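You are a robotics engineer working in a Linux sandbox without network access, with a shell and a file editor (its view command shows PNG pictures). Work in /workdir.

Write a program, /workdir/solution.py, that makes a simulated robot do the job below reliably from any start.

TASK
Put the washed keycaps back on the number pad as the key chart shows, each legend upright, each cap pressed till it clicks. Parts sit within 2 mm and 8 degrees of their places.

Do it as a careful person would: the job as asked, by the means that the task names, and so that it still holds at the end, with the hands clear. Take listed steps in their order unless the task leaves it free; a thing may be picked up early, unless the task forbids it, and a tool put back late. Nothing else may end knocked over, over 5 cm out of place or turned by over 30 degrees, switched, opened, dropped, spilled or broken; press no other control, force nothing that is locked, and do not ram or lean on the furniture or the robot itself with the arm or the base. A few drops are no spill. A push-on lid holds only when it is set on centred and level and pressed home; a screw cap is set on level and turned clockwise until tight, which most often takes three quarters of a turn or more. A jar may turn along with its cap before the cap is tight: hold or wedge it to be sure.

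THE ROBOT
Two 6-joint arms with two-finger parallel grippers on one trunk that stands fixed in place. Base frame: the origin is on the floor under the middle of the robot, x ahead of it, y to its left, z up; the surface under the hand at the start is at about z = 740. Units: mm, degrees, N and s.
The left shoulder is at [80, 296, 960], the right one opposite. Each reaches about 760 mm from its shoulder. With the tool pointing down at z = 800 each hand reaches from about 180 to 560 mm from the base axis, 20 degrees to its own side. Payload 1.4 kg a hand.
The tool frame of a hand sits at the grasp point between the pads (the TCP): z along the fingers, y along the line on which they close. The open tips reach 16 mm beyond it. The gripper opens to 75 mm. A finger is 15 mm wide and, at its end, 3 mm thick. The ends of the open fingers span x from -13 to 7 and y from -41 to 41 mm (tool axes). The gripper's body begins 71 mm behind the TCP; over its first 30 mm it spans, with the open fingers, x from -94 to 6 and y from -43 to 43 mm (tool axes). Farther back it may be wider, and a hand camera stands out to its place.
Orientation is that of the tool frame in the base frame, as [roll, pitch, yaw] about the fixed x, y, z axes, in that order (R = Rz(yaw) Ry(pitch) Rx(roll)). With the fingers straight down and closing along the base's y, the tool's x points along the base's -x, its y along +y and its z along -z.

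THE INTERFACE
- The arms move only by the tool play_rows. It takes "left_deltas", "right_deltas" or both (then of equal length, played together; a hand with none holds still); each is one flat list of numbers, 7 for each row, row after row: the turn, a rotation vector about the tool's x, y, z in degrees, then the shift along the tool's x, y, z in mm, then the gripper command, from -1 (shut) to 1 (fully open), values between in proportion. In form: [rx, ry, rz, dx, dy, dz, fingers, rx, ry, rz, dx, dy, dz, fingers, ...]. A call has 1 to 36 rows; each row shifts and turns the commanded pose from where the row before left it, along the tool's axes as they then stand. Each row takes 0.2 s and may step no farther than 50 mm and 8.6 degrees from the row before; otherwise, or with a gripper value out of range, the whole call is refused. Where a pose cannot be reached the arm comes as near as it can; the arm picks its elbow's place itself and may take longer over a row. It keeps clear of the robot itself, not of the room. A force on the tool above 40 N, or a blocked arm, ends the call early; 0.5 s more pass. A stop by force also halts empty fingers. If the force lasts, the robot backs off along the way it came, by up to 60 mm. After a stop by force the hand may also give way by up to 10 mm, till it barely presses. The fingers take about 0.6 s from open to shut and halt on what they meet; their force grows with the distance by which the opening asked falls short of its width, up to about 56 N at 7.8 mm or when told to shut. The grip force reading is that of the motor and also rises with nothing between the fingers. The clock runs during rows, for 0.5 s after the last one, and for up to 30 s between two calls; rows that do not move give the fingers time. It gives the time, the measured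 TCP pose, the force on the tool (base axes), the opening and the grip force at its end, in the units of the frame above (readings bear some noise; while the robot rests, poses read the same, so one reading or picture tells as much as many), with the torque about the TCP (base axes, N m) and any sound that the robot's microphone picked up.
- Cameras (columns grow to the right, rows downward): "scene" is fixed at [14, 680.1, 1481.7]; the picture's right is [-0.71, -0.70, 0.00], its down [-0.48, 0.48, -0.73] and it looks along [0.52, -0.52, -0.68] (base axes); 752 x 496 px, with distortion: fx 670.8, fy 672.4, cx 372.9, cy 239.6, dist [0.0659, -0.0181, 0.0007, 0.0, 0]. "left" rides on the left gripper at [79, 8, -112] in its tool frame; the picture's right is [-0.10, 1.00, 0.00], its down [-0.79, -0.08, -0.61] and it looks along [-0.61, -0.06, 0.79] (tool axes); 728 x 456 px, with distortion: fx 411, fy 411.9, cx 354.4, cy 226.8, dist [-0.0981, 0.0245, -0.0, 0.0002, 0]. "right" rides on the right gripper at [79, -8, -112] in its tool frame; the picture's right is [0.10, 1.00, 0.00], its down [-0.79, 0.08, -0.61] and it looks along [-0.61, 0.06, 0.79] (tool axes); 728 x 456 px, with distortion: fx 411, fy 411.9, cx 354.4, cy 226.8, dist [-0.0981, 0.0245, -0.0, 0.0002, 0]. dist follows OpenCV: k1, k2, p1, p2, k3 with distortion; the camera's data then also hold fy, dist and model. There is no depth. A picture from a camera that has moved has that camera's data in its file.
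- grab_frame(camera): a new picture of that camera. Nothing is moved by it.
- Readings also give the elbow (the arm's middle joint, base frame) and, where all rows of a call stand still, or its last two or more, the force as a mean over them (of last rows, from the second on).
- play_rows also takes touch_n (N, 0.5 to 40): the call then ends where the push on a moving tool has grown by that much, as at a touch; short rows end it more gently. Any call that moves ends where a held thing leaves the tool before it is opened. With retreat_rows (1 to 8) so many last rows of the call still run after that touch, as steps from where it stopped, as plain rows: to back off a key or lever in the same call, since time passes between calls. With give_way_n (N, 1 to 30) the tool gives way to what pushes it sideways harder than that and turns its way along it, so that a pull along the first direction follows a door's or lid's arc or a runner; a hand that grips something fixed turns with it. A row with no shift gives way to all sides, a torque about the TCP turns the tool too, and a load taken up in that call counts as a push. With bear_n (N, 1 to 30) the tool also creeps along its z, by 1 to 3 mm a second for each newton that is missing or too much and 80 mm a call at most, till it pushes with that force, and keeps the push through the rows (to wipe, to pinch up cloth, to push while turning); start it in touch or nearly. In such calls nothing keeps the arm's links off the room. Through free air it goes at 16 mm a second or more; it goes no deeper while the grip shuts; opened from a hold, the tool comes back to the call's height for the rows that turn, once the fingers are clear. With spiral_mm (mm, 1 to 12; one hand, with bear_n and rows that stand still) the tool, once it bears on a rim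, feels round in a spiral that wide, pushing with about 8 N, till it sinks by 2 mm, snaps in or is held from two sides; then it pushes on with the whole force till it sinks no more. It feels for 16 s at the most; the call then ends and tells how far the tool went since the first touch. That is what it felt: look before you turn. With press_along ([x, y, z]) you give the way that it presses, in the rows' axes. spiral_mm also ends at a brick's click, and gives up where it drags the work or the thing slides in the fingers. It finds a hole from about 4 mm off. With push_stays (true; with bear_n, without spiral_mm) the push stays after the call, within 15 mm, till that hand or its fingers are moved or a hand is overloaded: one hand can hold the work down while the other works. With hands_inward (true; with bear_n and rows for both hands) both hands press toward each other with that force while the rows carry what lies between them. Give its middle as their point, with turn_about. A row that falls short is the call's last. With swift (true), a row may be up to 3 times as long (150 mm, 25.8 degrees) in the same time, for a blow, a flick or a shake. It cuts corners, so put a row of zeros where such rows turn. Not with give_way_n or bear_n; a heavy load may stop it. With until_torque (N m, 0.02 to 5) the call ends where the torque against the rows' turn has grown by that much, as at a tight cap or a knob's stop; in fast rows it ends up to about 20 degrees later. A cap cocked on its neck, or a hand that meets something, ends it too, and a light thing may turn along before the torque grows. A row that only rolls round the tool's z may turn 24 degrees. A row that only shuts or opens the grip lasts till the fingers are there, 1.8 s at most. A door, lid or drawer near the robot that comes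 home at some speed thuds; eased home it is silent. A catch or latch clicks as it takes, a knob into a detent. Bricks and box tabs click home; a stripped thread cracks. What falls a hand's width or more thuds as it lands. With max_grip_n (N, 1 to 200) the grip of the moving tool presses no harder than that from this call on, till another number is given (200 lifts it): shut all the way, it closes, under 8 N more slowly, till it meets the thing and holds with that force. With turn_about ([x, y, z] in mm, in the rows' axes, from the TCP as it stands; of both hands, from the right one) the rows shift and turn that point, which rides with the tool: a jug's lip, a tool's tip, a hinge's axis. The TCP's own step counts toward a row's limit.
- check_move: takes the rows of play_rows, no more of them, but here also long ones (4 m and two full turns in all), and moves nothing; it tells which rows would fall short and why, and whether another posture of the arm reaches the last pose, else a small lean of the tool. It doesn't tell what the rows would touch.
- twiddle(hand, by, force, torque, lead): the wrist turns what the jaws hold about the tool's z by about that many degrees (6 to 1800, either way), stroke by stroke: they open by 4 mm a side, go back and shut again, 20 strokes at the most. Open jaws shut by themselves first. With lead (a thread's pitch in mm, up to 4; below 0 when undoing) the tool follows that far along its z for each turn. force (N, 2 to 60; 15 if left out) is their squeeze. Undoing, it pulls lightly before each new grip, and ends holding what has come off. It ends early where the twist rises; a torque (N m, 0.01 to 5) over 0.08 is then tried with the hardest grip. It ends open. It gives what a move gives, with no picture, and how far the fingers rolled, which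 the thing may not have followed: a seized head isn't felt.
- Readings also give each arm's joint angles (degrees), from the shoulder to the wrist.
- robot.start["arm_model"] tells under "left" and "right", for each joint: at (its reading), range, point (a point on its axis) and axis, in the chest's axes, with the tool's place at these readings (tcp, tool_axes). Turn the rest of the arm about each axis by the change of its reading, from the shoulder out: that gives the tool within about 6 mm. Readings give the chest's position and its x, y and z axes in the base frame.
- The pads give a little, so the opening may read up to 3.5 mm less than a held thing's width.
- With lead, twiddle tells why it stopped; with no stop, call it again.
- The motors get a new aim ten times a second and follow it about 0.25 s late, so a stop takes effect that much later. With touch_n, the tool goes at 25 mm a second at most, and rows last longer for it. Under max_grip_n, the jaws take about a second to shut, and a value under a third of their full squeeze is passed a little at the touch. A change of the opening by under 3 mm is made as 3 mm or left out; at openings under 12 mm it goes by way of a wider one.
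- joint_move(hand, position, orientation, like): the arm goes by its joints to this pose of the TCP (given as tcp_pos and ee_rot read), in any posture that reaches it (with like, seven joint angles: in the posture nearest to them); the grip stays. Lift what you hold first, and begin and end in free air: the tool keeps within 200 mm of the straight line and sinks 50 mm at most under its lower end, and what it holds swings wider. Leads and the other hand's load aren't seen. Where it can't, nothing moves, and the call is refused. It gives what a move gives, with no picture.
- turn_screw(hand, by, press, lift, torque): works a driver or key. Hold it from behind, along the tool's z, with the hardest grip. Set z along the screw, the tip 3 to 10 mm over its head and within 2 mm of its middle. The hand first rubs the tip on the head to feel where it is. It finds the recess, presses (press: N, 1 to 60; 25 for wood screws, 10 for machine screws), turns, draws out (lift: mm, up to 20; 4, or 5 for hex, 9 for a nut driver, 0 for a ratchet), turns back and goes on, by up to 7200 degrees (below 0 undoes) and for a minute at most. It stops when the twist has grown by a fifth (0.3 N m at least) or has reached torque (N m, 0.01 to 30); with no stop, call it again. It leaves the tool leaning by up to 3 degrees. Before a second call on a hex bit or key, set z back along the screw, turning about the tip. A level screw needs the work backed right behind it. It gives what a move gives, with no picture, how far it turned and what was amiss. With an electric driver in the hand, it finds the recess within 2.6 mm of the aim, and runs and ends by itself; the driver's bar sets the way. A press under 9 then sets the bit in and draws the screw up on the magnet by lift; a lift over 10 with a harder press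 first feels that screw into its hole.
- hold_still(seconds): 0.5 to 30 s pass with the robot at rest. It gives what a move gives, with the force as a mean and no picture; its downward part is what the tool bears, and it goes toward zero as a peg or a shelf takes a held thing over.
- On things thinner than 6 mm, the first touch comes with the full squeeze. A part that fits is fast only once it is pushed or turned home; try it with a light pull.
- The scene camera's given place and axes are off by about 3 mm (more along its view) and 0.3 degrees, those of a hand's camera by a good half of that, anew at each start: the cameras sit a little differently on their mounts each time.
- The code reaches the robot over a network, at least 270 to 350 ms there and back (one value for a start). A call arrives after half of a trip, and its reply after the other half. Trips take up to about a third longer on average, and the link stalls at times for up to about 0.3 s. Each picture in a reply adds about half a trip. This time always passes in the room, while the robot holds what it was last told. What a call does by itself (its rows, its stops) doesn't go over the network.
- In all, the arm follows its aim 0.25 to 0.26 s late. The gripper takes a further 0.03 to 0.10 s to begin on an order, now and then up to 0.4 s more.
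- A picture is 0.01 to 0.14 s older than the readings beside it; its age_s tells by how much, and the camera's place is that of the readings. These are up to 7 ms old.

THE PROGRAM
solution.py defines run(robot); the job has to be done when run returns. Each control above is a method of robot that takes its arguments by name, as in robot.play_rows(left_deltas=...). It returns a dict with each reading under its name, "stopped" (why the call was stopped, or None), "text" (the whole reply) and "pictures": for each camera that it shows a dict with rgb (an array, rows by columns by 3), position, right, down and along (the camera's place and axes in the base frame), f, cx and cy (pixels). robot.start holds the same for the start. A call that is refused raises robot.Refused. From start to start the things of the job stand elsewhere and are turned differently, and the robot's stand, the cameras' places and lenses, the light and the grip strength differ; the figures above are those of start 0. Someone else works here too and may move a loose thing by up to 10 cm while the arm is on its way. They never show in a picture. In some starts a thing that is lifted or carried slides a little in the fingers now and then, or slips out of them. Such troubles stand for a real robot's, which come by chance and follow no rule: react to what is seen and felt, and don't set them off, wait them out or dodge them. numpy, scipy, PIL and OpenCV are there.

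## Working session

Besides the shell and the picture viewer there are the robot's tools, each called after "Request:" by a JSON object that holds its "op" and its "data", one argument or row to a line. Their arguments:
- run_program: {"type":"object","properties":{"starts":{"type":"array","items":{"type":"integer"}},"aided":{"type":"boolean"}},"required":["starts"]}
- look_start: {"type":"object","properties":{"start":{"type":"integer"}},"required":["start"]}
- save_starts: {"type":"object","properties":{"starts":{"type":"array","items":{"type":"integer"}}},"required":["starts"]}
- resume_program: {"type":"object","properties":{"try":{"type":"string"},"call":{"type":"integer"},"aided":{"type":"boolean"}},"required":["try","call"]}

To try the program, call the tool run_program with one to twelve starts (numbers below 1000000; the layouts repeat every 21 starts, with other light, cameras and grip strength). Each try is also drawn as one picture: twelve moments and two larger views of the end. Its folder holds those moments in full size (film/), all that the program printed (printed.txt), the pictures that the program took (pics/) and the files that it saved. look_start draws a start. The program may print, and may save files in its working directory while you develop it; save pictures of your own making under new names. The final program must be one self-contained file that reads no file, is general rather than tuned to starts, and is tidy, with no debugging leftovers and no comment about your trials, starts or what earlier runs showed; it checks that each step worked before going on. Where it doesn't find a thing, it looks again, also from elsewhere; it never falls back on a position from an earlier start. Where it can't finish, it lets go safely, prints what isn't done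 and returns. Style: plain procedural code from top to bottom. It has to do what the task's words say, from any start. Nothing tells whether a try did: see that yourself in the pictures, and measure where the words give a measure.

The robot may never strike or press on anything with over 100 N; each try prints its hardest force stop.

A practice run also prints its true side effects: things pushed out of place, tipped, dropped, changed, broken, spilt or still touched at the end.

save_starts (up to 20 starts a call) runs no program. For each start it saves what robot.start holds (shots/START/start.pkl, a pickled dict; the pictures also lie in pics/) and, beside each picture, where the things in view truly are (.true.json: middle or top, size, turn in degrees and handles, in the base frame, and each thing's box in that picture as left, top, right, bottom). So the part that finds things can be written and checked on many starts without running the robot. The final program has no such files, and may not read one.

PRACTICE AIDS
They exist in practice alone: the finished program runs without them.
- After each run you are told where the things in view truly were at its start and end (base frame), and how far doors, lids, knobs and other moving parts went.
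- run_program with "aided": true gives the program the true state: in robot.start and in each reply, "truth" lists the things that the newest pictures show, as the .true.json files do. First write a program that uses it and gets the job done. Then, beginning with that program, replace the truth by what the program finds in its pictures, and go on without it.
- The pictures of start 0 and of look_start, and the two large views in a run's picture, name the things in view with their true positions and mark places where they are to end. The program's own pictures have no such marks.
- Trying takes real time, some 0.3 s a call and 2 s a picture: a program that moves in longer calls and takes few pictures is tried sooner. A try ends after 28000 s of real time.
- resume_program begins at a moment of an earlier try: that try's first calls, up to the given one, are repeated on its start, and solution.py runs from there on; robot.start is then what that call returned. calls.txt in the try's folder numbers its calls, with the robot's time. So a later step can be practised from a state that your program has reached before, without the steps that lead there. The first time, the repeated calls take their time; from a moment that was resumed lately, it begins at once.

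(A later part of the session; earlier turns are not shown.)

Request:
{"op": "run_program", "data": {
  "starts": [4,7,14,15,17,13,1,2,8,9,12,18],
  "aided": true
}}

```text
start 4: the program ran to its end; ended at 1435 s after 663 calls; force stops 1, the hardest at 40 N; side effects: none; picture: runs/035_start4/film.png
truly, at the start (base frame, mm): num lock keycap middle [687.0, 328.0, 746.0], turned 31.0 degrees; slash keycap middle [331.0, 266.0, 746.0], turned 158.0 degrees; star keycap middle [535.0, 205.0, 746.0], turned 114.0 degrees; minus keycap middle [372.0, -184.0, 746.0], turned -46.0 degrees; digit seven keycap middle [465.0, 153.0, 746.0], turned 126.0 degrees; digit eight keycap middle [421.0, 127.0, 746.0], turned 97.0 degrees; digit nine keycap middle [474.0, -54.0, 746.0], turned 41.0 degrees; plus keycap middle [318.0, -90.0, 746.0], turned 114.0 degrees; digit four keycap middle [310.0, 80.0, 746.0], turned 149.0 degrees; digit five keycap middle [475.0, -123.0, 746.0], turned 11.0 degrees; digit six keycap middle [515.0, 156.0, 746.0], turned 76.0 degrees; digit one keycap middle [346.0, 381.0, 746.0], turned -160.0 degrees; digit two keycap middle [478.0, -198.0, 746.0], turned 163.0 degrees; digit three keycap middle [523.0, -83.0, 746.0], turned -64.0 degrees; enter keycap middle [668.0, 255.0, 746.0], turned -56.0 degrees; digit zero keycap middle [575.0, -126.0, 746.0], turned 132.0 degrees
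truly, at the end (base frame, mm): num lock keycap middle [563.0, 76.0, 770.0], turned -90.0 degrees; slash keycap middle [562.0, 57.0, 770.0], turned 90.0 degrees; star keycap middle [562.0, 38.0, 770.0], turned -89.0 degrees; minus keycap middle [562.0, 19.0, 770.0], turned -91.0 degrees; digit seven keycap middle [543.0, 76.0, 770.0], turned -90.0 degrees; digit eight keycap middle [543.0, 57.0, 770.0], turned -90.0 degrees; digit nine keycap middle [543.0, 38.0, 770.0], turned -93.0 degrees; plus keycap middle [533.0, 19.0, 770.0], turned -91.0 degrees; digit four keycap middle [524.0, 76.0, 770.0], turned -88.0 degrees; digit five keycap middle [524.0, 57.0, 770.0], turned -90.0 degrees; digit six keycap middle [524.0, 38.0, 770.0], turned -90.0 degrees; digit one keycap middle [505.0, 77.0, 770.0], turned -93.0 degrees; digit two keycap middle [505.0, 57.0, 770.0], turned -92.0 degrees; digit three keycap middle [505.0, 38.0, 770.0], turned -92.0 degrees; enter keycap middle [495.0, 19.0, 770.0], turned -91.0 degrees; digit zero keycap middle [486.0, 67.0, 770.0], turned 91.0 degrees

start 7: the program ran to its end; ended at 1359 s after 636 calls; force stops 0; side effects: none; picture: runs/035_start7/film.png
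truly, at the start (base frame, mm): num lock keycap middle [560.0, 278.0, 746.0], turned 55.0 degrees; slash keycap middle [334.0, 292.0, 746.0], turned 87.0 degrees; star keycap middle [513.0, 258.0, 746.0], turned -87.0 degrees; minus keycap middle [426.0, 108.0, 746.0], turned 17.0 degrees; digit eight keycap middle [307.0, 217.0, 746.0], turned 42.0 degrees; digit nine keycap middle [340.0, -41.0, 746.0], turned -179.0 degrees; plus keycap middle [405.0, 158.0, 746.0], turned -102.0 degrees; digit four keycap middle [468.0, 394.0, 746.0], turned -148.0 degrees; digit five keycap middle [594.0, 2.0, 746.0], turned 116.0 degrees; digit six keycap middle [518.0, -19.0, 746.0], turned -138.0 degrees; digit one keycap middle [627.0, 416.0, 746.0], turned 178.0 degrees; digit two keycap middle [509.0, 369.0, 746.0], turned 118.0 degrees; digit three keycap middle [360.0, 77.0, 746.0], turned -176.0 degrees; enter keycap middle [487.0, 48.0, 746.0], turned -85.0 degrees; digit zero keycap middle [400.0, 215.0, 746.0], turned 17.0 degrees; decimal point keycap middle [588.0, -141.0, 746.0], turned -9.0 degrees
truly, at the end (base frame, mm): num lock keycap middle [562.0, 179.0, 770.0], turned -94.0 degrees; slash keycap middle [562.0, 160.0, 770.0], turned 90.0 degrees; star keycap middle [562.0, 141.0, 770.0], turned -90.0 degrees; minus keycap middle [562.0, 122.0, 770.0], turned -93.0 degrees; digit seven keycap middle [543.0, 179.0, 770.0], turned -91.0 degrees; digit eight keycap middle [543.0, 160.0, 770.0], turned -90.0 degrees; digit nine keycap middle [543.0, 141.0, 770.0], turned -89.0 degrees; plus keycap middle [533.0, 122.0, 770.0], turned -91.0 degrees; digit four keycap middle [524.0, 179.0, 770.0], turned -90.0 degrees; digit five keycap middle [524.0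, 160.0, 770.0], turned -89.0 degrees; digit six keycap middle [524.0, 141.0, 770.0], turned -89.0 degrees; digit one keycap middle [505.0, 179.0, 770.0], turned -92.0 degrees; digit two keycap middle [505.0, 160.0, 770.0], turned -92.0 degrees; digit three keycap middle [505.0, 141.0, 770.0], turned -88.0 degrees; enter keycap middle [495.0, 122.0, 770.0], turned -90.0 degrees; digit zero keycap middle [486.0, 169.0, 770.0], turned 90.0 degrees
truly, parts that move: enter switch stem slides from 0 (shut) to 3 (open) mm: -0 at the start, -0 to -0 on the way, -0 at the end; digit zero switch stem slides from 0 (shut) to 3 (open) mm: -0 at the start, -0 to -0 on the way, -0 at the end; digit seven switch stem slides from 0 (shut) to 3 (open) mm: -0 at the start, -0 to -0 on the way, -0 at the end; num lock switch stem slides from 0 (shut) to 3 (open) mm: -0 at the start, -0 to -0 on the way, -0 at the end; digit one switch stem slides from 0 (shut) to 3 (open) mm: -0 at the start, -0 to -0 on the way, -0 at the end; decimal point switch stem slides from 0 (shut) to 3 (open) mm: -0 at the start, -0 to -0 on the way, -0 at the end; digit two switch stem slides from 0 (shut) to 3 (open) mm: -0 at the start, -0 to -0 on the way, -0 at the end; star switch stem slides from 0 (shut) to 3 (open) mm: -0 at the start, -0 to -0 on the way, -0 at the end

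start 14: the program ran to its end; ended at 1291 s after 587 calls; force stops 1, the hardest at 40 N; side effects: none; picture: runs/035_start14/film.png
truly, at the start (base frame, mm): num lock keycap middle [507.0, 236.0, 746.0], turned 80.0 degrees; slash keycap middle [650.0, 358.0, 746.0], turned 82.0 degrees; star keycap middle [381.0, 191.0, 746.0], turned 101.0 degrees; minus keycap middle [481.0, -131.0, 746.0], turned -155.0 degrees; digit seven keycap middle [620.0, 140.0, 746.0], turned 172.0 degrees; digit eight keycap middle [334.0, 277.0, 746.0], turned -40.0 degrees; digit nine keycap middle [458.0, 239.0, 746.0], turned -103.0 degrees; plus keycap middle [568.0, 4.0, 746.0], turned 65.0 degrees; digit four keycap middle [327.0, 121.0, 746.0], turned 64.0 degrees; digit five keycap middle [428.0, 149.0, 746.0], turned -66.0 degrees; digit six keycap middle [517.0, 444.0, 746.0], turned 75.0 degrees; digit one keycap middle [722.0, 426.0, 746.0], turned -17.0 degrees; digit two keycap middle [632.0, 90.0, 746.0], turned 139.0 degrees; digit three keycap middle [364.0, 236.0, 746.0], turned -17.0 degrees; enter keycap middle [517.0, 318.0, 746.0], turned 65.0 degrees; digit zero keycap middle [466.0, 54.0, 746.0], turned 132.0 degrees
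truly, at the end (base frame, mm): num lock keycap middle [562.0, 175.0, 770.0], turned -91.0 degrees; slash keycap middle [562.0, 156.0, 770.0], turned 91.0 degrees; star keycap middle [562.0, 137.0, 770.0], turned -89.0 degrees; minus keycap middle [562.0, 118.0, 770.0], turned -89.0 degrees; digit seven keycap middle [543.0, 175.0, 770.0], turned -91.0 degrees; digit eight keycap middle [543.0, 156.0, 770.0], turned -89.0 degrees; digit nine keycap middle [543.0, 137.0, 770.0], turned -91.0 degrees; plus keycap middle [534.0, 118.0, 770.0], turned 90.0 degrees; digit four keycap middle [524.0, 175.0, 770.0], turned -89.0 degrees; digit five keycap middle [524.0, 156.0, 770.0], turned -92.0 degrees; digit six keycap middle [524.0, 137.0, 770.0], turned -92.0 degrees; digit one keycap middle [505.0, 175.0, 770.0], turned -89.0 degrees; digit two keycap middle [505.0, 156.0, 770.0], turned -89.0 degrees; digit three keycap middle [505.0, 137.0, 770.0], turned -93.0 degrees; enter keycap middle [495.0, 118.0, 770.0], turned -89.0 degrees; digit zero keycap middle [486.0, 165.0, 770.0], turned 89.0 degrees
truly, parts that move: plus switch stem slides from 0 (shut) to 3 (open) mm: -0 at the start, -0 to -0 on the way, -0 at the end; enter switch stem slides from 0 (shut) to 3 (open) mm: -0 at the start, -0 to 3.2 on the way, -0 at the end; minus switch stem slides from 0 (shut) to 3 (open) mm: -0 at the start, -0 to 3.2 on the way, -0 at the end; digit zero switch stem slides from 0 (shut) to 3 (open) mm: -0 at the start, -0 to -0 on the way, -0 at the end; decimal point switch stem slides from 0 (shut) to 3 (open) mm: -0 at the start, -0 to -0 on the way, -0 at the end; digit one switch stem slides from 0 (shut) to 3 (open) mm: -0 at the start, -0 to -0 on the way, -0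 at the end; digit four switch stem slides from 0 (shut) to 3 (open) mm: -0 at the start, -0 to -0 on the way, -0 at the end; digit seven switch stem slides from 0 (shut) to 3 (open) mm: -0 at the start, -0 to -0 on the way, -0 at the end

start 15: the program ran to its end; ended at 1609 s after 712 calls; force stops 1, the hardest at 40 N; side effects: none; picture: runs/035_start15/film.png
truly, at the start (base frame, mm): num lock keycap middle [300.0, 334.0, 746.0], turned -111.0 degrees; slash keycap middle [783.0, 333.0, 746.0], turned 94.0 degrees; star keycap middle [550.0, 269.0, 746.0], turned 32.0 degrees; minus keycap middle [467.0, -102.0, 746.0], turned 19.0 degrees; digit seven keycap middle [464.0, 270.0, 746.0], turned 61.0 degrees; digit eight keycap middle [678.0, 372.0, 746.0], turned -9.0 degrees; digit nine keycap middle [463.0, -44.0, 746.0], turned -16.0 degrees; plus keycap middle [300.0, 27.0, 746.0], turned 12.0 degrees; digit four keycap middle [378.0, 255.0, 746.0], turned -68.0 degrees; digit five keycap middle [367.0, 91.0, 746.0], turned 26.0 degrees; digit six keycap middle [359.0, 305.0, 746.0], turned 163.0 degrees; digit one keycap middle [423.0, -35.0, 746.0], turned 58.0 degrees; digit two keycap middle [337.0, 154.0, 746.0], turned -27.0 degrees; digit three keycap middle [520.0, -42.0, 746.0], turned 122.0 degrees; enter keycap middle [512.0, 462.0, 746.0], turned 159.0 degrees; digit zero keycap middle [586.0, -36.0, 746.0], turned -71.0 degrees
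truly, at the end (base frame, mm): num lock keycap middle [562.0, 125.0, 770.0], turned -90.0 degrees; slash keycap middle [562.0, 106.0, 770.0], turned 90.0 degrees; star keycap middle [562.0, 87.0, 770.0], turned -90.0 degrees; minus keycap middle [561.0, 68.0, 770.0], turned -90.0 degrees; digit seven keycap middle [543.0, 126.0, 770.0], turned -92.0 degrees; digit eight keycap middle [543.0, 107.0, 770.0], turned -91.0 degrees; digit nine keycap middle [543.0, 88.0, 770.0], turned -92.0 degrees; plus keycap middle [533.0, 69.0, 770.0], turned -91.0 degrees; digit four keycap middle [524.0, 126.0, 770.0], turned -93.0 degrees; digit five keycap middle [524.0, 107.0, 770.0], turned -92.0 degrees; digit six keycap middle [523.0, 88.0, 770.0], turned -88.0 degrees; digit one keycap middle [505.0, 126.0, 770.0], turned -88.0 degrees; digit two keycap middle [505.0, 107.0, 770.0], turned -91.0 degrees; digit three keycap middle [504.0, 88.0, 770.0], turned -90.0 degrees; enter keycap middle [495.0, 69.0, 770.0], turned -90.0 degrees; digit zero keycap middle [486.0, 117.0, 770.0], turned -91.0 degrees

start 17: the program ran to its end; ended at 1528 s after 704 calls; force stops 0; side effects: none; picture: runs/035_start17/film.png
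truly, at the start (base frame, mm): num lock keycap middle [523.0, 144.0, 746.0], turned -7.0 degrees; slash keycap middle [276.0, 277.0, 746.0], turned 104.0 degrees; star keycap middle [580.0, 272.0, 746.0], turned 21.0 degrees; minus keycap middle [589.0, 195.0, 746.0], turned 77.0 degrees; digit seven keycap middle [511.0, -24.0, 746.0], turned 18.0 degrees; digit eight keycap middle [398.0, -8.0, 746.0], turned 153.0 degrees; digit nine keycap middle [607.0, -53.0, 746.0], turned 39.0 degrees; plus keycap middle [535.0, -249.0, 746.0], turned 89.0 degrees; digit four keycap middle [486.0, 359.0, 746.0], turned 108.0 degrees; digit five keycap middle [380.0, 42.0, 746.0], turned 103.0 degrees; digit six keycap middle [722.0, 267.0, 746.0], turned 171.0 degrees; digit one keycap middle [378.0, 270.0, 746.0], turned 52.0 degrees; digit two keycap middle [522.0, 186.0, 746.0], turned 15.0 degrees; digit three keycap middle [333.0, 44.0, 746.0], turned 153.0 degrees; enter keycap middle [477.0, -107.0, 746.0], turned -23.0 degrees; digit zero keycap middle [558.0, -295.0, 746.0], turned -87.0 degrees
truly, at the end (base frame, mm): num lock keycap middle [562.0, 75.0, 770.0], turned -90.0 degrees; slash keycap middle [562.0, 56.0, 770.0], turned 87.0 degrees; star keycap middle [562.0, 37.0, 770.0], turned -92.0 degrees; minus keycap middle [562.0, 18.0, 770.0], turned -91.0 degrees; digit seven keycap middle [543.0, 76.0, 770.0], turned -89.0 degrees; digit eight keycap middle [543.0, 56.0, 770.0], turned -90.0 degrees; digit nine keycap middle [543.0, 37.0, 770.0], turned -91.0 degrees; plus keycap middle [533.0, 18.0, 770.0], turned 90.0 degrees; digit four keycap middle [524.0, 76.0, 770.0], turned -91.0 degrees; digit five keycap middle [524.0, 57.0, 770.0], turned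 -91.0 degrees; digit six keycap middle [524.0, 38.0, 770.0], turned -92.0 degrees; digit one keycap middle [505.0, 76.0, 770.0], turned -92.0 degrees; digit two keycap middle [505.0, 57.0, 770.0], turned -91.0 degrees; digit three keycap middle [505.0, 38.0, 770.0], turned -92.0 degrees; enter keycap middle [495.0, 19.0, 770.0], turned -90.0 degrees; digit zero keycap middle [486.0, 66.0, 770.0], turned -90.0 degrees

start 13: the program ran to its end; ended at 1324 s after 587 calls; force stops 0; side effects: none; picture: runs/035_start13/film.png
truly, at the start (base frame, mm): num lock keycap middle [341.0, 299.0, 746.0], turned 86.0 degrees; slash keycap middle [402.0, 259.0, 746.0], turned -158.0 degrees; star keycap middle [557.0, -35.0, 746.0], turned -59.0 degrees; minus keycap middle [419.0, 77.0, 746.0], turned 69.0 degrees; digit seven keycap middle [483.0, -72.0, 746.0], turned 7.0 degrees; digit eight keycap middle [473.0, 232.0, 746.0], turned 81.0 degrees; digit nine keycap middle [612.0, -140.0, 746.0], turned 128.0 degrees; plus keycap middle [325.0, 79.0, 746.0], turned 121.0 degrees; digit four keycap middle [385.0, 190.0, 746.0], turned -120.0 degrees; digit five keycap middle [427.0, -29.0, 746.0], turned -4.0 degrees; digit six keycap middle [593.0, 221.0, 746.0], turned -159.0 degrees; digit one keycap middle [505.0, 334.0, 746.0], turned 68.0 degrees; digit two keycap middle [438.0, 32.0, 746.0], turned 82.0 degrees; digit three keycap middle [378.0, 144.0, 746.0], turned -135.0 degrees; enter keycap middle [488.0, 160.0, 746.0], turned -76.0 degrees; digit zero keycap middle [528.0, -144.0, 746.0], turned 36.0 degrees
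truly, at the end (base frame, mm): num lock keycap middle [562.0, 74.0, 770.0], turned -91.0 degrees; slash keycap middle [562.0, 55.0, 770.0], turned -94.0 degrees; star keycap middle [562.0, 36.0, 770.0], turned -91.0 degrees; minus keycap middle [561.0, 17.0, 770.0], turned -92.0 degrees; digit seven keycap middle [543.0, 75.0, 770.0], turned -92.0 degrees; digit eight keycap middle [543.0, 56.0, 770.0], turned -90.0 degrees; digit nine keycap middle [543.0, 36.0, 770.0], turned -90.0 degrees; plus keycap middle [533.0, 18.0, 770.0], turned -91.0 degrees; digit four keycap middle [524.0, 75.0, 770.0], turned -89.0 degrees; digit five keycap middle [524.0, 56.0, 770.0], turned -91.0 degrees; digit six keycap middle [524.0, 37.0, 770.0], turned -92.0 degrees; digit one keycap middle [505.0, 75.0, 770.0], turned -91.0 degrees; digit two keycap middle [505.0, 56.0, 770.0], turned -91.0 degrees; digit three keycap middle [505.0, 37.0, 770.0], turned -90.0 degrees; enter keycap middle [495.0, 18.0, 770.0], turned -91.0 degrees; digit zero keycap middle [486.0, 66.0, 770.0], turned 90.0 degrees
truly, parts that move: minus switch stem slides from 0 (shut) to 3 (open) mm: -0 at the start, -0 to 3.2 on the way, 3.2 at the end; plus switch stem slides from 0 (shut) to 3 (open) mm: -0 at the start, -0 to -0 on the way, -0 at the end; enter switch stem slides from 0 (shut) to 3 (open) mm: -0 at the start, -0 to -0 on the way, -0 at the end; decimal point switch stem slides from 0 (shut) to 3 (open) mm: -0 at the start, -0 to -0 on the way, -0 at the end; digit zero switch stem slides from 0 (shut) to 3 (open) mm: -0 at the start, -0 to -0 on the way, -0 at the end; star switch stem slides from 0 (shut) to 3 (open) mm: -0 at the start, -0 to -0 on the way, -0 at the end; digit nine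 switch stem slides from 0 (shut) to 3 (open) mm: -0 at the start, -0 to -0 on the way, -0 at the end; digit two switch stem slides from 0 (shut) to 3 (open) mm: -0 at the start, -0 to -0 on the way, -0 at the end

start 1: the program ran to its end; ended at 1273 s after 553 calls; force stops 0; side effects: none; picture: runs/035_start1/film.png
truly, at the start (base frame, mm): num lock keycap middle [363.0, 133.0, 746.0], turned -89.0 degrees; slash keycap middle [438.0, 302.0, 746.0], turned -154.0 degrees; star keycap middle [357.0, 375.0, 746.0], turned 168.0 degrees; minus keycap middle [539.0, 288.0, 746.0], turned 176.0 degrees; digit seven keycap middle [336.0, 74.0, 746.0], turned 74.0 degrees; digit eight keycap middle [558.0, 226.0, 746.0], turned -171.0 degrees; digit nine keycap middle [594.0, -207.0, 746.0], turned -140.0 degrees; plus keycap middle [454.0, -62.0, 746.0], turned -145.0 degrees; digit four keycap middle [600.0, 226.0, 746.0], turned 144.0 degrees; digit five keycap middle [639.0, -176.0, 746.0], turned 5.0 degrees; digit six keycap middle [501.0, 267.0, 746.0], turned -131.0 degrees; digit one keycap middle [505.0, 223.0, 746.0], turned 155.0 degrees; digit two keycap middle [549.0, -28.0, 746.0], turned -17.0 degrees; digit three keycap middle [441.0, 10.0, 746.0], turned -59.0 degrees; enter keycap middle [514.0, 376.0, 746.0], turned -97.0 degrees; digit zero keycap middle [523.0, -145.0, 746.0], turned 168.0 degrees
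truly, at the end (base frame, mm): num lock keycap middle [562.0, 127.0, 770.0], turned -91.0 degrees; slash keycap middle [561.0, 108.0, 770.0], turned -90.0 degrees; star keycap middle [561.0, 89.0, 770.0], turned -94.0 degrees; minus keycap middle [561.0, 70.0, 770.0], turned -91.0 degrees; digit seven keycap middle [542.0, 127.0, 770.0], turned -89.0 degrees; digit eight keycap middle [542.0, 108.0, 770.0], turned -89.0 degrees; digit nine keycap middle [542.0, 89.0, 770.0], turned -90.0 degrees; plus keycap middle [532.0, 70.0, 770.0], turned -91.0 degrees; digit four keycap middle [523.0, 127.0, 770.0], turned -92.0 degrees; digit five keycap middle [523.0, 108.0, 770.0], turned -91.0 degrees; digit six keycap middle [523.0, 89.0, 770.0], turned -89.0 degrees; digit one keycap middle [504.0, 128.0, 770.0], turned -90.0 degrees; digit two keycap middle [504.0, 109.0, 770.0], turned -90.0 degrees; digit three keycap middle [504.0, 90.0, 770.0], turned -92.0 degrees; enter keycap middle [494.0, 71.0, 770.0], turned -91.0 degrees; digit zero keycap middle [485.0, 119.0, 770.0], turned 90.0 degrees
truly, parts that move: minus switch stem slides from 0 (shut) to 3 (open) mm: -0 at the start, -0 to -0 on the way, -0 at the end; plus switch stem slides from 0 (shut) to 3 (open) mm: -0 at the start, -0 to -0 on the way, -0 at the end; enter switch stem slides from 0 (shut) to 3 (open) mm: -0 at the start, -0 to -0 on the way, -0 at the end; digit three switch stem slides from 0 (shut) to 3 (open) mm: -0 at the start, -0 to -0 on the way, -0 at the end; digit one switch stem slides from 0 (shut) to 3 (open) mm: -0 at the start, -0 to -0 on the way, -0 at the end; digit two switch stem slides from 0 (shut) to 3 (open) mm: -0 at the start, -0 to -0 on the way, -0 at the end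; decimal point switch stem slides from 0 (shut) to 3 (open) mm: -0 at the start, -0 to -0 on the way, -0 at the end

start 2: the program ran to its end; ended at 1310 s after 575 calls; force stops 0; side effects: none; picture: runs/035_start2/film.png
truly, at the start (base frame, mm): num lock keycap middle [536.0, 195.0, 746.0], turned 56.0 degrees; star keycap middle [546.0, 400.0, 746.0], turned 71.0 degrees; minus keycap middle [541.0, -220.0, 746.0], turned -169.0 degrees; digit seven keycap middle [550.0, -75.0, 746.0], turned 68.0 degrees; digit eight keycap middle [511.0, 266.0, 746.0], turned 28.0 degrees; digit nine keycap middle [414.0, 71.0, 746.0], turned -154.0 degrees; plus keycap middle [658.0, -239.0, 746.0], turned 25.0 degrees; digit four keycap middle [379.0, 207.0, 746.0], turned 120.0 degrees; digit five keycap middle [462.0, -39.0, 746.0], turned 165.0 degrees; digit six keycap middle [596.0, -28.0, 746.0], turned -22.0 degrees; digit one keycap middle [361.0, 334.0, 746.0], turned -112.0 degrees; digit two keycap middle [550.0, 269.0, 746.0], turned 82.0 degrees; digit three keycap middle [500.0, -75.0, 746.0], turned -83.0 degrees; enter keycap middle [449.0, 152.0, 746.0], turned 53.0 degrees; digit zero keycap middle [481.0, -262.0, 746.0], turned -144.0 degrees; decimal point keycap middle [520.0, -114.0, 746.0], turned -97.0 degrees
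truly, at the end (base frame, mm): num lock keycap middle [563.0, 77.0, 770.0], turned -90.0 degrees; slash keycap middle [563.0, 58.0, 770.0], turned 90.0 degrees; star keycap middle [563.0, 39.0, 770.0], turned -91.0 degrees; minus keycap middle [563.0, 20.0, 770.0], turned -93.0 degrees; digit seven keycap middle [544.0, 77.0, 770.0], turned -90.0 degrees; digit eight keycap middle [544.0, 58.0, 770.0], turned -92.0 degrees; digit nine keycap middle [544.0, 39.0, 770.0], turned -91.0 degrees; plus keycap middle [534.0, 20.0, 770.0], turned -90.0 degrees; digit four keycap middle [525.0, 77.0, 770.0], turned -88.0 degrees; digit five keycap middle [525.0, 58.0, 770.0], turned -89.0 degrees; digit six keycap middle [525.0, 39.0, 770.0], turned -88.0 degrees; digit one keycap middle [506.0, 77.0, 770.0], turned -90.0 degrees; digit two keycap middle [506.0, 58.0, 770.0], turned -92.0 degrees; digit three keycap middle [506.0, 39.0, 770.0], turned -92.0 degrees; enter keycap middle [496.0, 20.0, 770.0], turned -91.0 degrees; digit zero keycap middle [487.0, 68.0, 770.0], turned -90.0 degrees
truly, parts that move: digit zero switch stem slides from 0 (shut) to 3 (open) mm: -0 at the start, -0 to -0 on the way, -0 at the end; digit two switch stem slides from 0 (shut) to 3 (open) mm: -0 at the start, -0 to -0 on the way, -0 at the end; digit three switch stem slides from 0 (shut) to 3 (open) mm: -0 at the start, -0 to -0 on the way, -0 at the end; enter switch stem slides from 0 (shut) to 3 (open) mm: -0 at the start, -0 to -0 on the way, -0 at the end; decimal point switch stem slides from 0 (shut) to 3 (open) mm: -0 at the start, -0 to -0 on the way, -0 at the end; plus switch stem slides from 0 (shut) to 3 (open) mm: -0 at the start, -0 to -0 on the way, -0 at the end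; digit one switch stem slides from 0 (shut) to 3 (open) mm: -0 at the start, -0 to -0 on the way, -0 at the end; digit four switch stem slides from 0 (shut) to 3 (open) mm: -0 at the start, -0 to -0 on the way, -0 at the end

start 8: the program ran to its end; ended at 1367 s after 634 calls; force stops 0; side effects: none; picture: runs/035_start8/film.png
truly, at the start (base frame, mm): num lock keycap middle [582.0, -72.0, 746.0], turned -148.0 degrees; slash keycap middle [428.0, 114.0, 746.0], turned 33.0 degrees; star keycap middle [457.0, 258.0, 746.0], turned -153.0 degrees; minus keycap middle [529.0, -158.0, 746.0], turned 118.0 degrees; digit seven keycap middle [436.0, 63.0, 746.0], turned 81.0 degrees; digit eight keycap middle [625.0, 409.0, 746.0], turned -60.0 degrees; digit nine keycap middle [336.0, 161.0, 746.0], turned 138.0 degrees; plus keycap middle [427.0, -183.0, 746.0], turned -168.0 degrees; digit four keycap middle [365.0, 313.0, 746.0], turned 148.0 degrees; digit five keycap middle [500.0, -43.0, 746.0], turned 135.0 degrees; digit six keycap middle [523.0, 304.0, 746.0], turned 13.0 degrees; digit one keycap middle [422.0, 431.0, 746.0], turned 28.0 degrees; digit two keycap middle [324.0, 77.0, 746.0], turned -38.0 degrees; digit three keycap middle [634.0, 246.0, 746.0], turned 29.0 degrees; enter keycap middle [526.0, 358.0, 746.0], turned 116.0 degrees; digit zero keycap middle [622.0, -6.0, 746.0], turned 81.0 degrees
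truly, at the end (base frame, mm): num lock keycap middle [561.0, 175.0, 770.0], turned -92.0 degrees; slash keycap middle [561.0, 156.0, 770.0], turned 88.0 degrees; star keycap middle [561.0, 137.0, 770.0], turned -88.0 degrees; minus keycap middle [561.0, 118.0, 770.0], turned -91.0 degrees; digit seven keycap middle [542.0, 175.0, 770.0], turned -87.0 degrees; digit eight keycap middle [542.0, 156.0, 770.0], turned -93.0 degrees; digit nine keycap middle [542.0, 137.0, 770.0], turned -91.0 degrees; plus keycap middle [532.0, 118.0, 770.0], turned -90.0 degrees; digit four keycap middle [523.0, 175.0, 770.0], turned -90.0 degrees; digit five keycap middle [523.0, 156.0, 770.0], turned -88.0 degrees; digit six keycap middle [523.0, 137.0, 770.0], turned -89.0 degrees; digit one keycap middle [503.0, 175.0, 770.0], turned -90.0 degrees; digit two keycap middle [503.0, 156.0, 770.0], turned -89.0 degrees; digit three keycap middle [503.0, 137.0, 770.0], turned -92.0 degrees; enter keycap middle [494.0, 118.0, 770.0], turned -90.0 degrees; digit zero keycap middle [484.0, 166.0, 770.0], turned -89.0 degrees
truly, parts that move: decimal point switch stem slides from 0 (shut) to 3 (open) mm: -0 at the start, -0 to -0 on the way, -0 at the end

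start 9: the program ran to its end; ended at 1469 s after 659 calls; force stops 0; side effects: none; picture: runs/035_start9/film.png
truly, at the start (base frame, mm): num lock keycap middle [625.0, 209.0, 746.0], turned 10.0 degrees; slash keycap middle [434.0, 89.0, 746.0], turned 135.0 degrees; star keycap middle [569.0, 323.0, 746.0], turned 134.0 degrees; minus keycap middle [632.0, 4.0, 746.0], turned -92.0 degrees; digit seven keycap middle [492.0, -156.0, 746.0], turned -143.0 degrees; digit eight keycap middle [435.0, 215.0, 746.0], turned -166.0 degrees; digit nine keycap middle [607.0, -158.0, 746.0], turned -97.0 degrees; plus keycap middle [338.0, -201.0, 746.0], turned -72.0 degrees; digit four keycap middle [352.0, 71.0, 746.0], turned 77.0 degrees; digit five keycap middle [628.0, -247.0, 746.0], turned -10.0 degrees; digit six keycap middle [585.0, 368.0, 746.0], turned -168.0 degrees; digit one keycap middle [349.0, -20.0, 746.0], turned 1.0 degrees; digit two keycap middle [561.0, 160.0, 746.0], turned -41.0 degrees; digit three keycap middle [494.0, 188.0, 746.0], turned 39.0 degrees; enter keycap middle [499.0, -61.0, 746.0], turned -122.0 degrees; digit zero keycap middle [581.0, -224.0, 746.0], turned -134.0 degrees
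truly, at the end (base frame, mm): num lock keycap middle [562.0, 76.0, 770.0], turned -91.0 degrees; slash keycap middle [562.0, 57.0, 770.0], turned 88.0 degrees; star keycap middle [562.0, 38.0, 770.0], turned -92.0 degrees; minus keycap middle [562.0, 18.0, 770.0], turned -90.0 degrees; digit seven keycap middle [543.0, 76.0, 770.0], turned -91.0 degrees; digit eight keycap middle [543.0, 57.0, 770.0], turned -91.0 degrees; digit nine keycap middle [543.0, 38.0, 770.0], turned -88.0 degrees; plus keycap middle [533.0, 18.0, 770.0], turned -89.0 degrees; digit four keycap middle [524.0, 76.0, 770.0], turned -91.0 degrees; digit five keycap middle [524.0, 57.0, 770.0], turned -92.0 degrees; digit six keycap middle [524.0, 38.0, 770.0], turned -90.0 degrees; digit one keycap middle [505.0, 76.0, 770.0], turned -90.0 degrees; digit two keycap middle [505.0, 57.0, 770.0], turned -88.0 degrees; digit three keycap middle [505.0, 38.0, 770.0], turned -90.0 degrees; enter keycap middle [495.0, 18.0, 770.0], turned -90.0 degrees; digit zero keycap middle [486.0, 66.0, 770.0], turned -92.0 degrees

start 12: the program ran to its end; ended at 1318 s after 581 calls; force stops 0; side effects: none; picture: runs/035_start12/film.png
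truly, at the start (base frame, mm): num lock keycap middle [633.0, 298.0, 746.0], turned -180.0 degrees; slash keycap middle [576.0, 231.0, 746.0], turned 129.0 degrees; star keycap middle [462.0, 389.0, 746.0], turned 137.0 degrees; minus keycap middle [501.0, -48.0, 746.0], turned 26.0 degrees; digit seven keycap middle [651.0, -200.0, 746.0], turned 46.0 degrees; digit eight keycap middle [468.0, 293.0, 746.0], turned -123.0 degrees; digit nine keycap middle [535.0, -191.0, 746.0], turned -10.0 degrees; plus keycap middle [637.0, -251.0, 746.0], turned 103.0 degrees; digit four keycap middle [521.0, 215.0, 746.0], turned -29.0 degrees; digit five keycap middle [354.0, -56.0, 746.0], turned -112.0 degrees; digit six keycap middle [339.0, 56.0, 746.0], turned -39.0 degrees; digit one keycap middle [642.0, 24.0, 746.0], turned -7.0 degrees; digit two keycap middle [374.0, 214.0, 746.0], turned 130.0 degrees; digit three keycap middle [394.0, -254.0, 746.0], turned 168.0 degrees; enter keycap middle [415.0, 175.0, 746.0], turned 13.0 degrees; digit zero keycap middle [424.0, 101.0, 746.0], turned -37.0 degrees
truly, at the end (base frame, mm): num lock keycap middle [562.0, 77.0, 770.0], turned -91.0 degrees; slash keycap middle [562.0, 58.0, 770.0], turned 90.0 degrees; star keycap middle [562.0, 39.0, 770.0], turned -89.0 degrees; minus keycap middle [563.0, 20.0, 770.0], turned -94.0 degrees; digit seven keycap middle [543.0, 77.0, 770.0], turned -91.0 degrees; digit eight keycap middle [543.0, 58.0, 770.0], turned -89.0 degrees; digit nine keycap middle [543.0, 39.0, 770.0], turned -89.0 degrees; plus keycap middle [534.0, 20.0, 770.0], turned 90.0 degrees; digit four keycap middle [524.0, 77.0, 770.0], turned -94.0 degrees; digit five keycap middle [524.0, 58.0,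 770.0], turned -92.0 degrees; digit six keycap middle [524.0, 39.0, 770.0], turned -88.0 degrees; digit one keycap middle [505.0, 77.0, 770.0], turned -90.0 degrees; digit two keycap middle [505.0, 58.0, 770.0], turned -91.0 degrees; digit three keycap middle [505.0, 39.0, 770.0], turned -90.0 degrees; enter keycap middle [496.0, 19.0, 770.0], turned -90.0 degrees; digit zero keycap middle [486.0, 67.0, 770.0], turned -89.0 degrees
truly, parts that move: plus switch stem slides from 0 (shut) to 3 (open) mm: -0 at the start, -0 to -0 on the way, -0 at the end; enter switch stem slides from 0 (shut) to 3 (open) mm: -0 at the start, -0 to -0 on the way, -0 at the end; decimal point switch stem slides from 0 (shut) to 3 (open) mm: -0 at the start, -0 to -0 on the way, -0 at the end; digit zero switch stem slides from 0 (shut) to 3 (open) mm: -0 at the start, -0 to -0 on the way, -0 at the end; digit seven switch stem slides from 0 (shut) to 3 (open) mm: -0 at the start, -0 to -0 on the way, -0 at the end; digit one switch stem slides from 0 (shut) to 3 (open) mm: -0 at the start, -0 to -0 on the way, -0 at the end; minus switch stem slides from 0 (shut) to 3 (open) mm: -0 at the start, -0 to 3.2 on the way, -0 at the end; digit two switch stem slides from 0 (shut) to 3 (open) mm: -0 at the start, -0 to -0 on the way, -0 at the end

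start 18: the program ran to its end; ended at 1456 s after 676 calls; force stops 0; side effects: none; picture: runs/035_start18/film.png
truly, at the start (base frame, mm): num lock keycap middle [440.0, 252.0, 746.0], turned -136.0 degrees; slash keycap middle [707.0, 246.0, 746.0], turned -123.0 degrees; star keycap middle [453.0, 212.0, 746.0], turned 51.0 degrees; minus keycap middle [593.0, -137.0, 746.0], turned 5.0 degrees; digit seven keycap middle [523.0, -129.0, 746.0], turned -116.0 degrees; digit eight keycap middle [494.0, 192.0, 746.0], turned -83.0 degrees; digit nine keycap middle [509.0, -46.0, 746.0], turned -42.0 degrees; plus keycap middle [418.0, -160.0, 746.0], turned 124.0 degrees; digit four keycap middle [398.0, 78.0, 746.0], turned 25.0 degrees; digit five keycap middle [623.0, -173.0, 746.0], turned -85.0 degrees; digit six keycap middle [458.0, -27.0, 746.0], turned -60.0 degrees; digit one keycap middle [520.0, 358.0, 746.0], turned 108.0 degrees; digit two keycap middle [318.0, -9.0, 746.0], turned -148.0 degrees; digit three keycap middle [371.0, 37.0, 746.0], turned -159.0 degrees; enter keycap middle [595.0, 198.0, 746.0], turned -70.0 degrees; digit zero keycap middle [548.0, -68.0, 746.0], turned -97.0 degrees
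truly, at the end (base frame, mm): num lock keycap middle [561.0, 74.0, 770.0], turned -92.0 degrees; slash keycap middle [560.0, 55.0, 770.0], turned -91.0 degrees; star keycap middle [560.0, 36.0, 770.0], turned -91.0 degrees; minus keycap middle [560.0, 17.0, 770.0], turned -92.0 degrees; digit seven keycap middle [541.0, 74.0, 770.0], turned -92.0 degrees; digit eight keycap middle [541.0, 55.0, 770.0], turned -93.0 degrees; digit nine keycap middle [541.0, 36.0, 770.0], turned -89.0 degrees; plus keycap middle [531.0, 17.0, 770.0], turned -91.0 degrees; digit four keycap middle [522.0, 75.0, 770.0], turned -91.0 degrees; digit five keycap middle [522.0, 56.0, 770.0], turned -87.0 degrees; digit six keycap middle [522.0, 36.0, 770.0], turned -91.0 degrees; digit one keycap middle [503.0, 75.0, 770.0], turned -93.0 degrees; digit two keycap middle [503.0, 56.0, 770.0], turned -89.0 degrees; digit three keycap middle [503.0, 37.0, 770.0], turned -90.0 degrees; enter keycap middle [493.0, 18.0, 770.0], turned -91.0 degrees; digit zero keycap middle [484.0, 65.0, 770.0], turned -91.0 degrees
```

```bash
cd /workdir && wc -l src/* && python3 dev/s3.py runs/035_start{4,14,15} | head -150
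```

```text
  146 src/a_geom.py
  219 src/b_edges.py
  253 src/c_motion.py
  169 src/d_see.py
   79 src/e_legend.py
  272 src/f_world.py
  268 src/g_plan.py
  429 src/h_act.py
   75 src/z_dev.py
 1910 total
== runs/035_start4 calls 663 search E19 [-] (*) [*] [/] 
Num #144:687,328,746/t0 hv(l,0,48) lose E1 STOP lose lose E1 lose 
Num #152:687,328,746/t0 hv(l,0,48) hv(l,-28,48) STOP lose lose E1 
Num #164:687,328,746/t0 hv(l,0,45) lose lose E1 cl(None) lose 
Num #171:687,328,746/t0 hv(l,0,48) lose a G7.2/7.9 R DOWN R lose 
Num #188:484,236,746/t0 hv(l,90,28) lose a*3 G8.9/8.6 R o*3 OK [+] 
9 #241:474,-54,746/t0 hv(r,90,32) hv(r,270,20) a G7.4/5.4 R DOWN [9] (8) [8] (7) [7] 
6 #360:515,156,746/t0 hv(l,180,20) a G6.1/5.4 R DOWN R [6] [5] [4] 
Enter #446:668,255,746/t0 hv(l,0,48) a*4 G7.8/7.9 R DOWN R [Enter] [3] (2) [2] [1] [.] 
0 #623:575,-126,746/t0 hv(r,0,28) a a G8.6/8.3 R o*3 c20 OK 
END 17 [] {'Num': 5} 
== runs/035_start14 calls 587 search E19 [-] (*) [*] [/] (Num) 
Num #148:450,301,746/t0 hv(l,180,28) a G9.4/8.3 R o R o OK [+] 
9 #194:458,239,746/t0 hv(l,270,28) a a G8.5/8.2 R o o STOP OK [8] 
7 #239:620,140,746/t0 hv(l,242,28) a G6.4/5.0 R DOWN R [7] 
6 #279:517,444,746/t0 hv(l,0,20) a G5.4/7.0 R DOWN R [6] [5] (4) [4] (Enter) [Enter] 
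3 #410: hv(l,0,28) a G8.4/8.2 R lose o o OK (2) [2] (1) [1] (.) [.] 
0 #555:466,54,746/t0 hv(l,0,28) a G8.5/8.3 R o*4 c20 OK 
END 17 [] {} 
== runs/035_start15 calls 712 search E7 (-) [-] (*) 
* #89:482,212,746/t0 hv(l,90,28) a G9.3/8.9 R o o OK cl(/) ng(/) 
+ #109:300,27,746/t0 hv(r,0,36) lose lose a G8.4/8.9 R o o OK E6 lose E2 cl(/) ng(/) 
9 #147:463,-44,746/t0 hv(r,0,36) a a G8.4/9.0 R search lose*3 DOWN search R E1 lose E1 cl(None) lose cl(/) 
RAKE#178(/ 783,333,746/t0) 
RAKE#180(/ 783,333,746/t0) lose cl(/) lose lose 
9 #194:471,-15,746/t0 hv(l,0,28) lose a G8.3/7.2 R a G9.5/9.9 R o o OK cl(/) 
RAKE#225(/ 753,334,746/t0) 
RAKE#227(/ 753,334,746/t0) 
RAKE#229(/ 753,334,746/t0) lose 
/ #239:722,332,746/t0 hv(l,0,48) a a G6.9/4.8 R DOWN R 
/ #256:485,210,746/t0 hv(l,0,28) a a G8.6/7.2 R a G10.5/9.0 R o o lose OK (Num) [Num] (8) [8] (7) [7] (6) [6] (5) [5] [4] (Enter) [Enter] (3) [3] [2] (1) [1] [.] [0] 
END 17 [] {'/': 10} 
```

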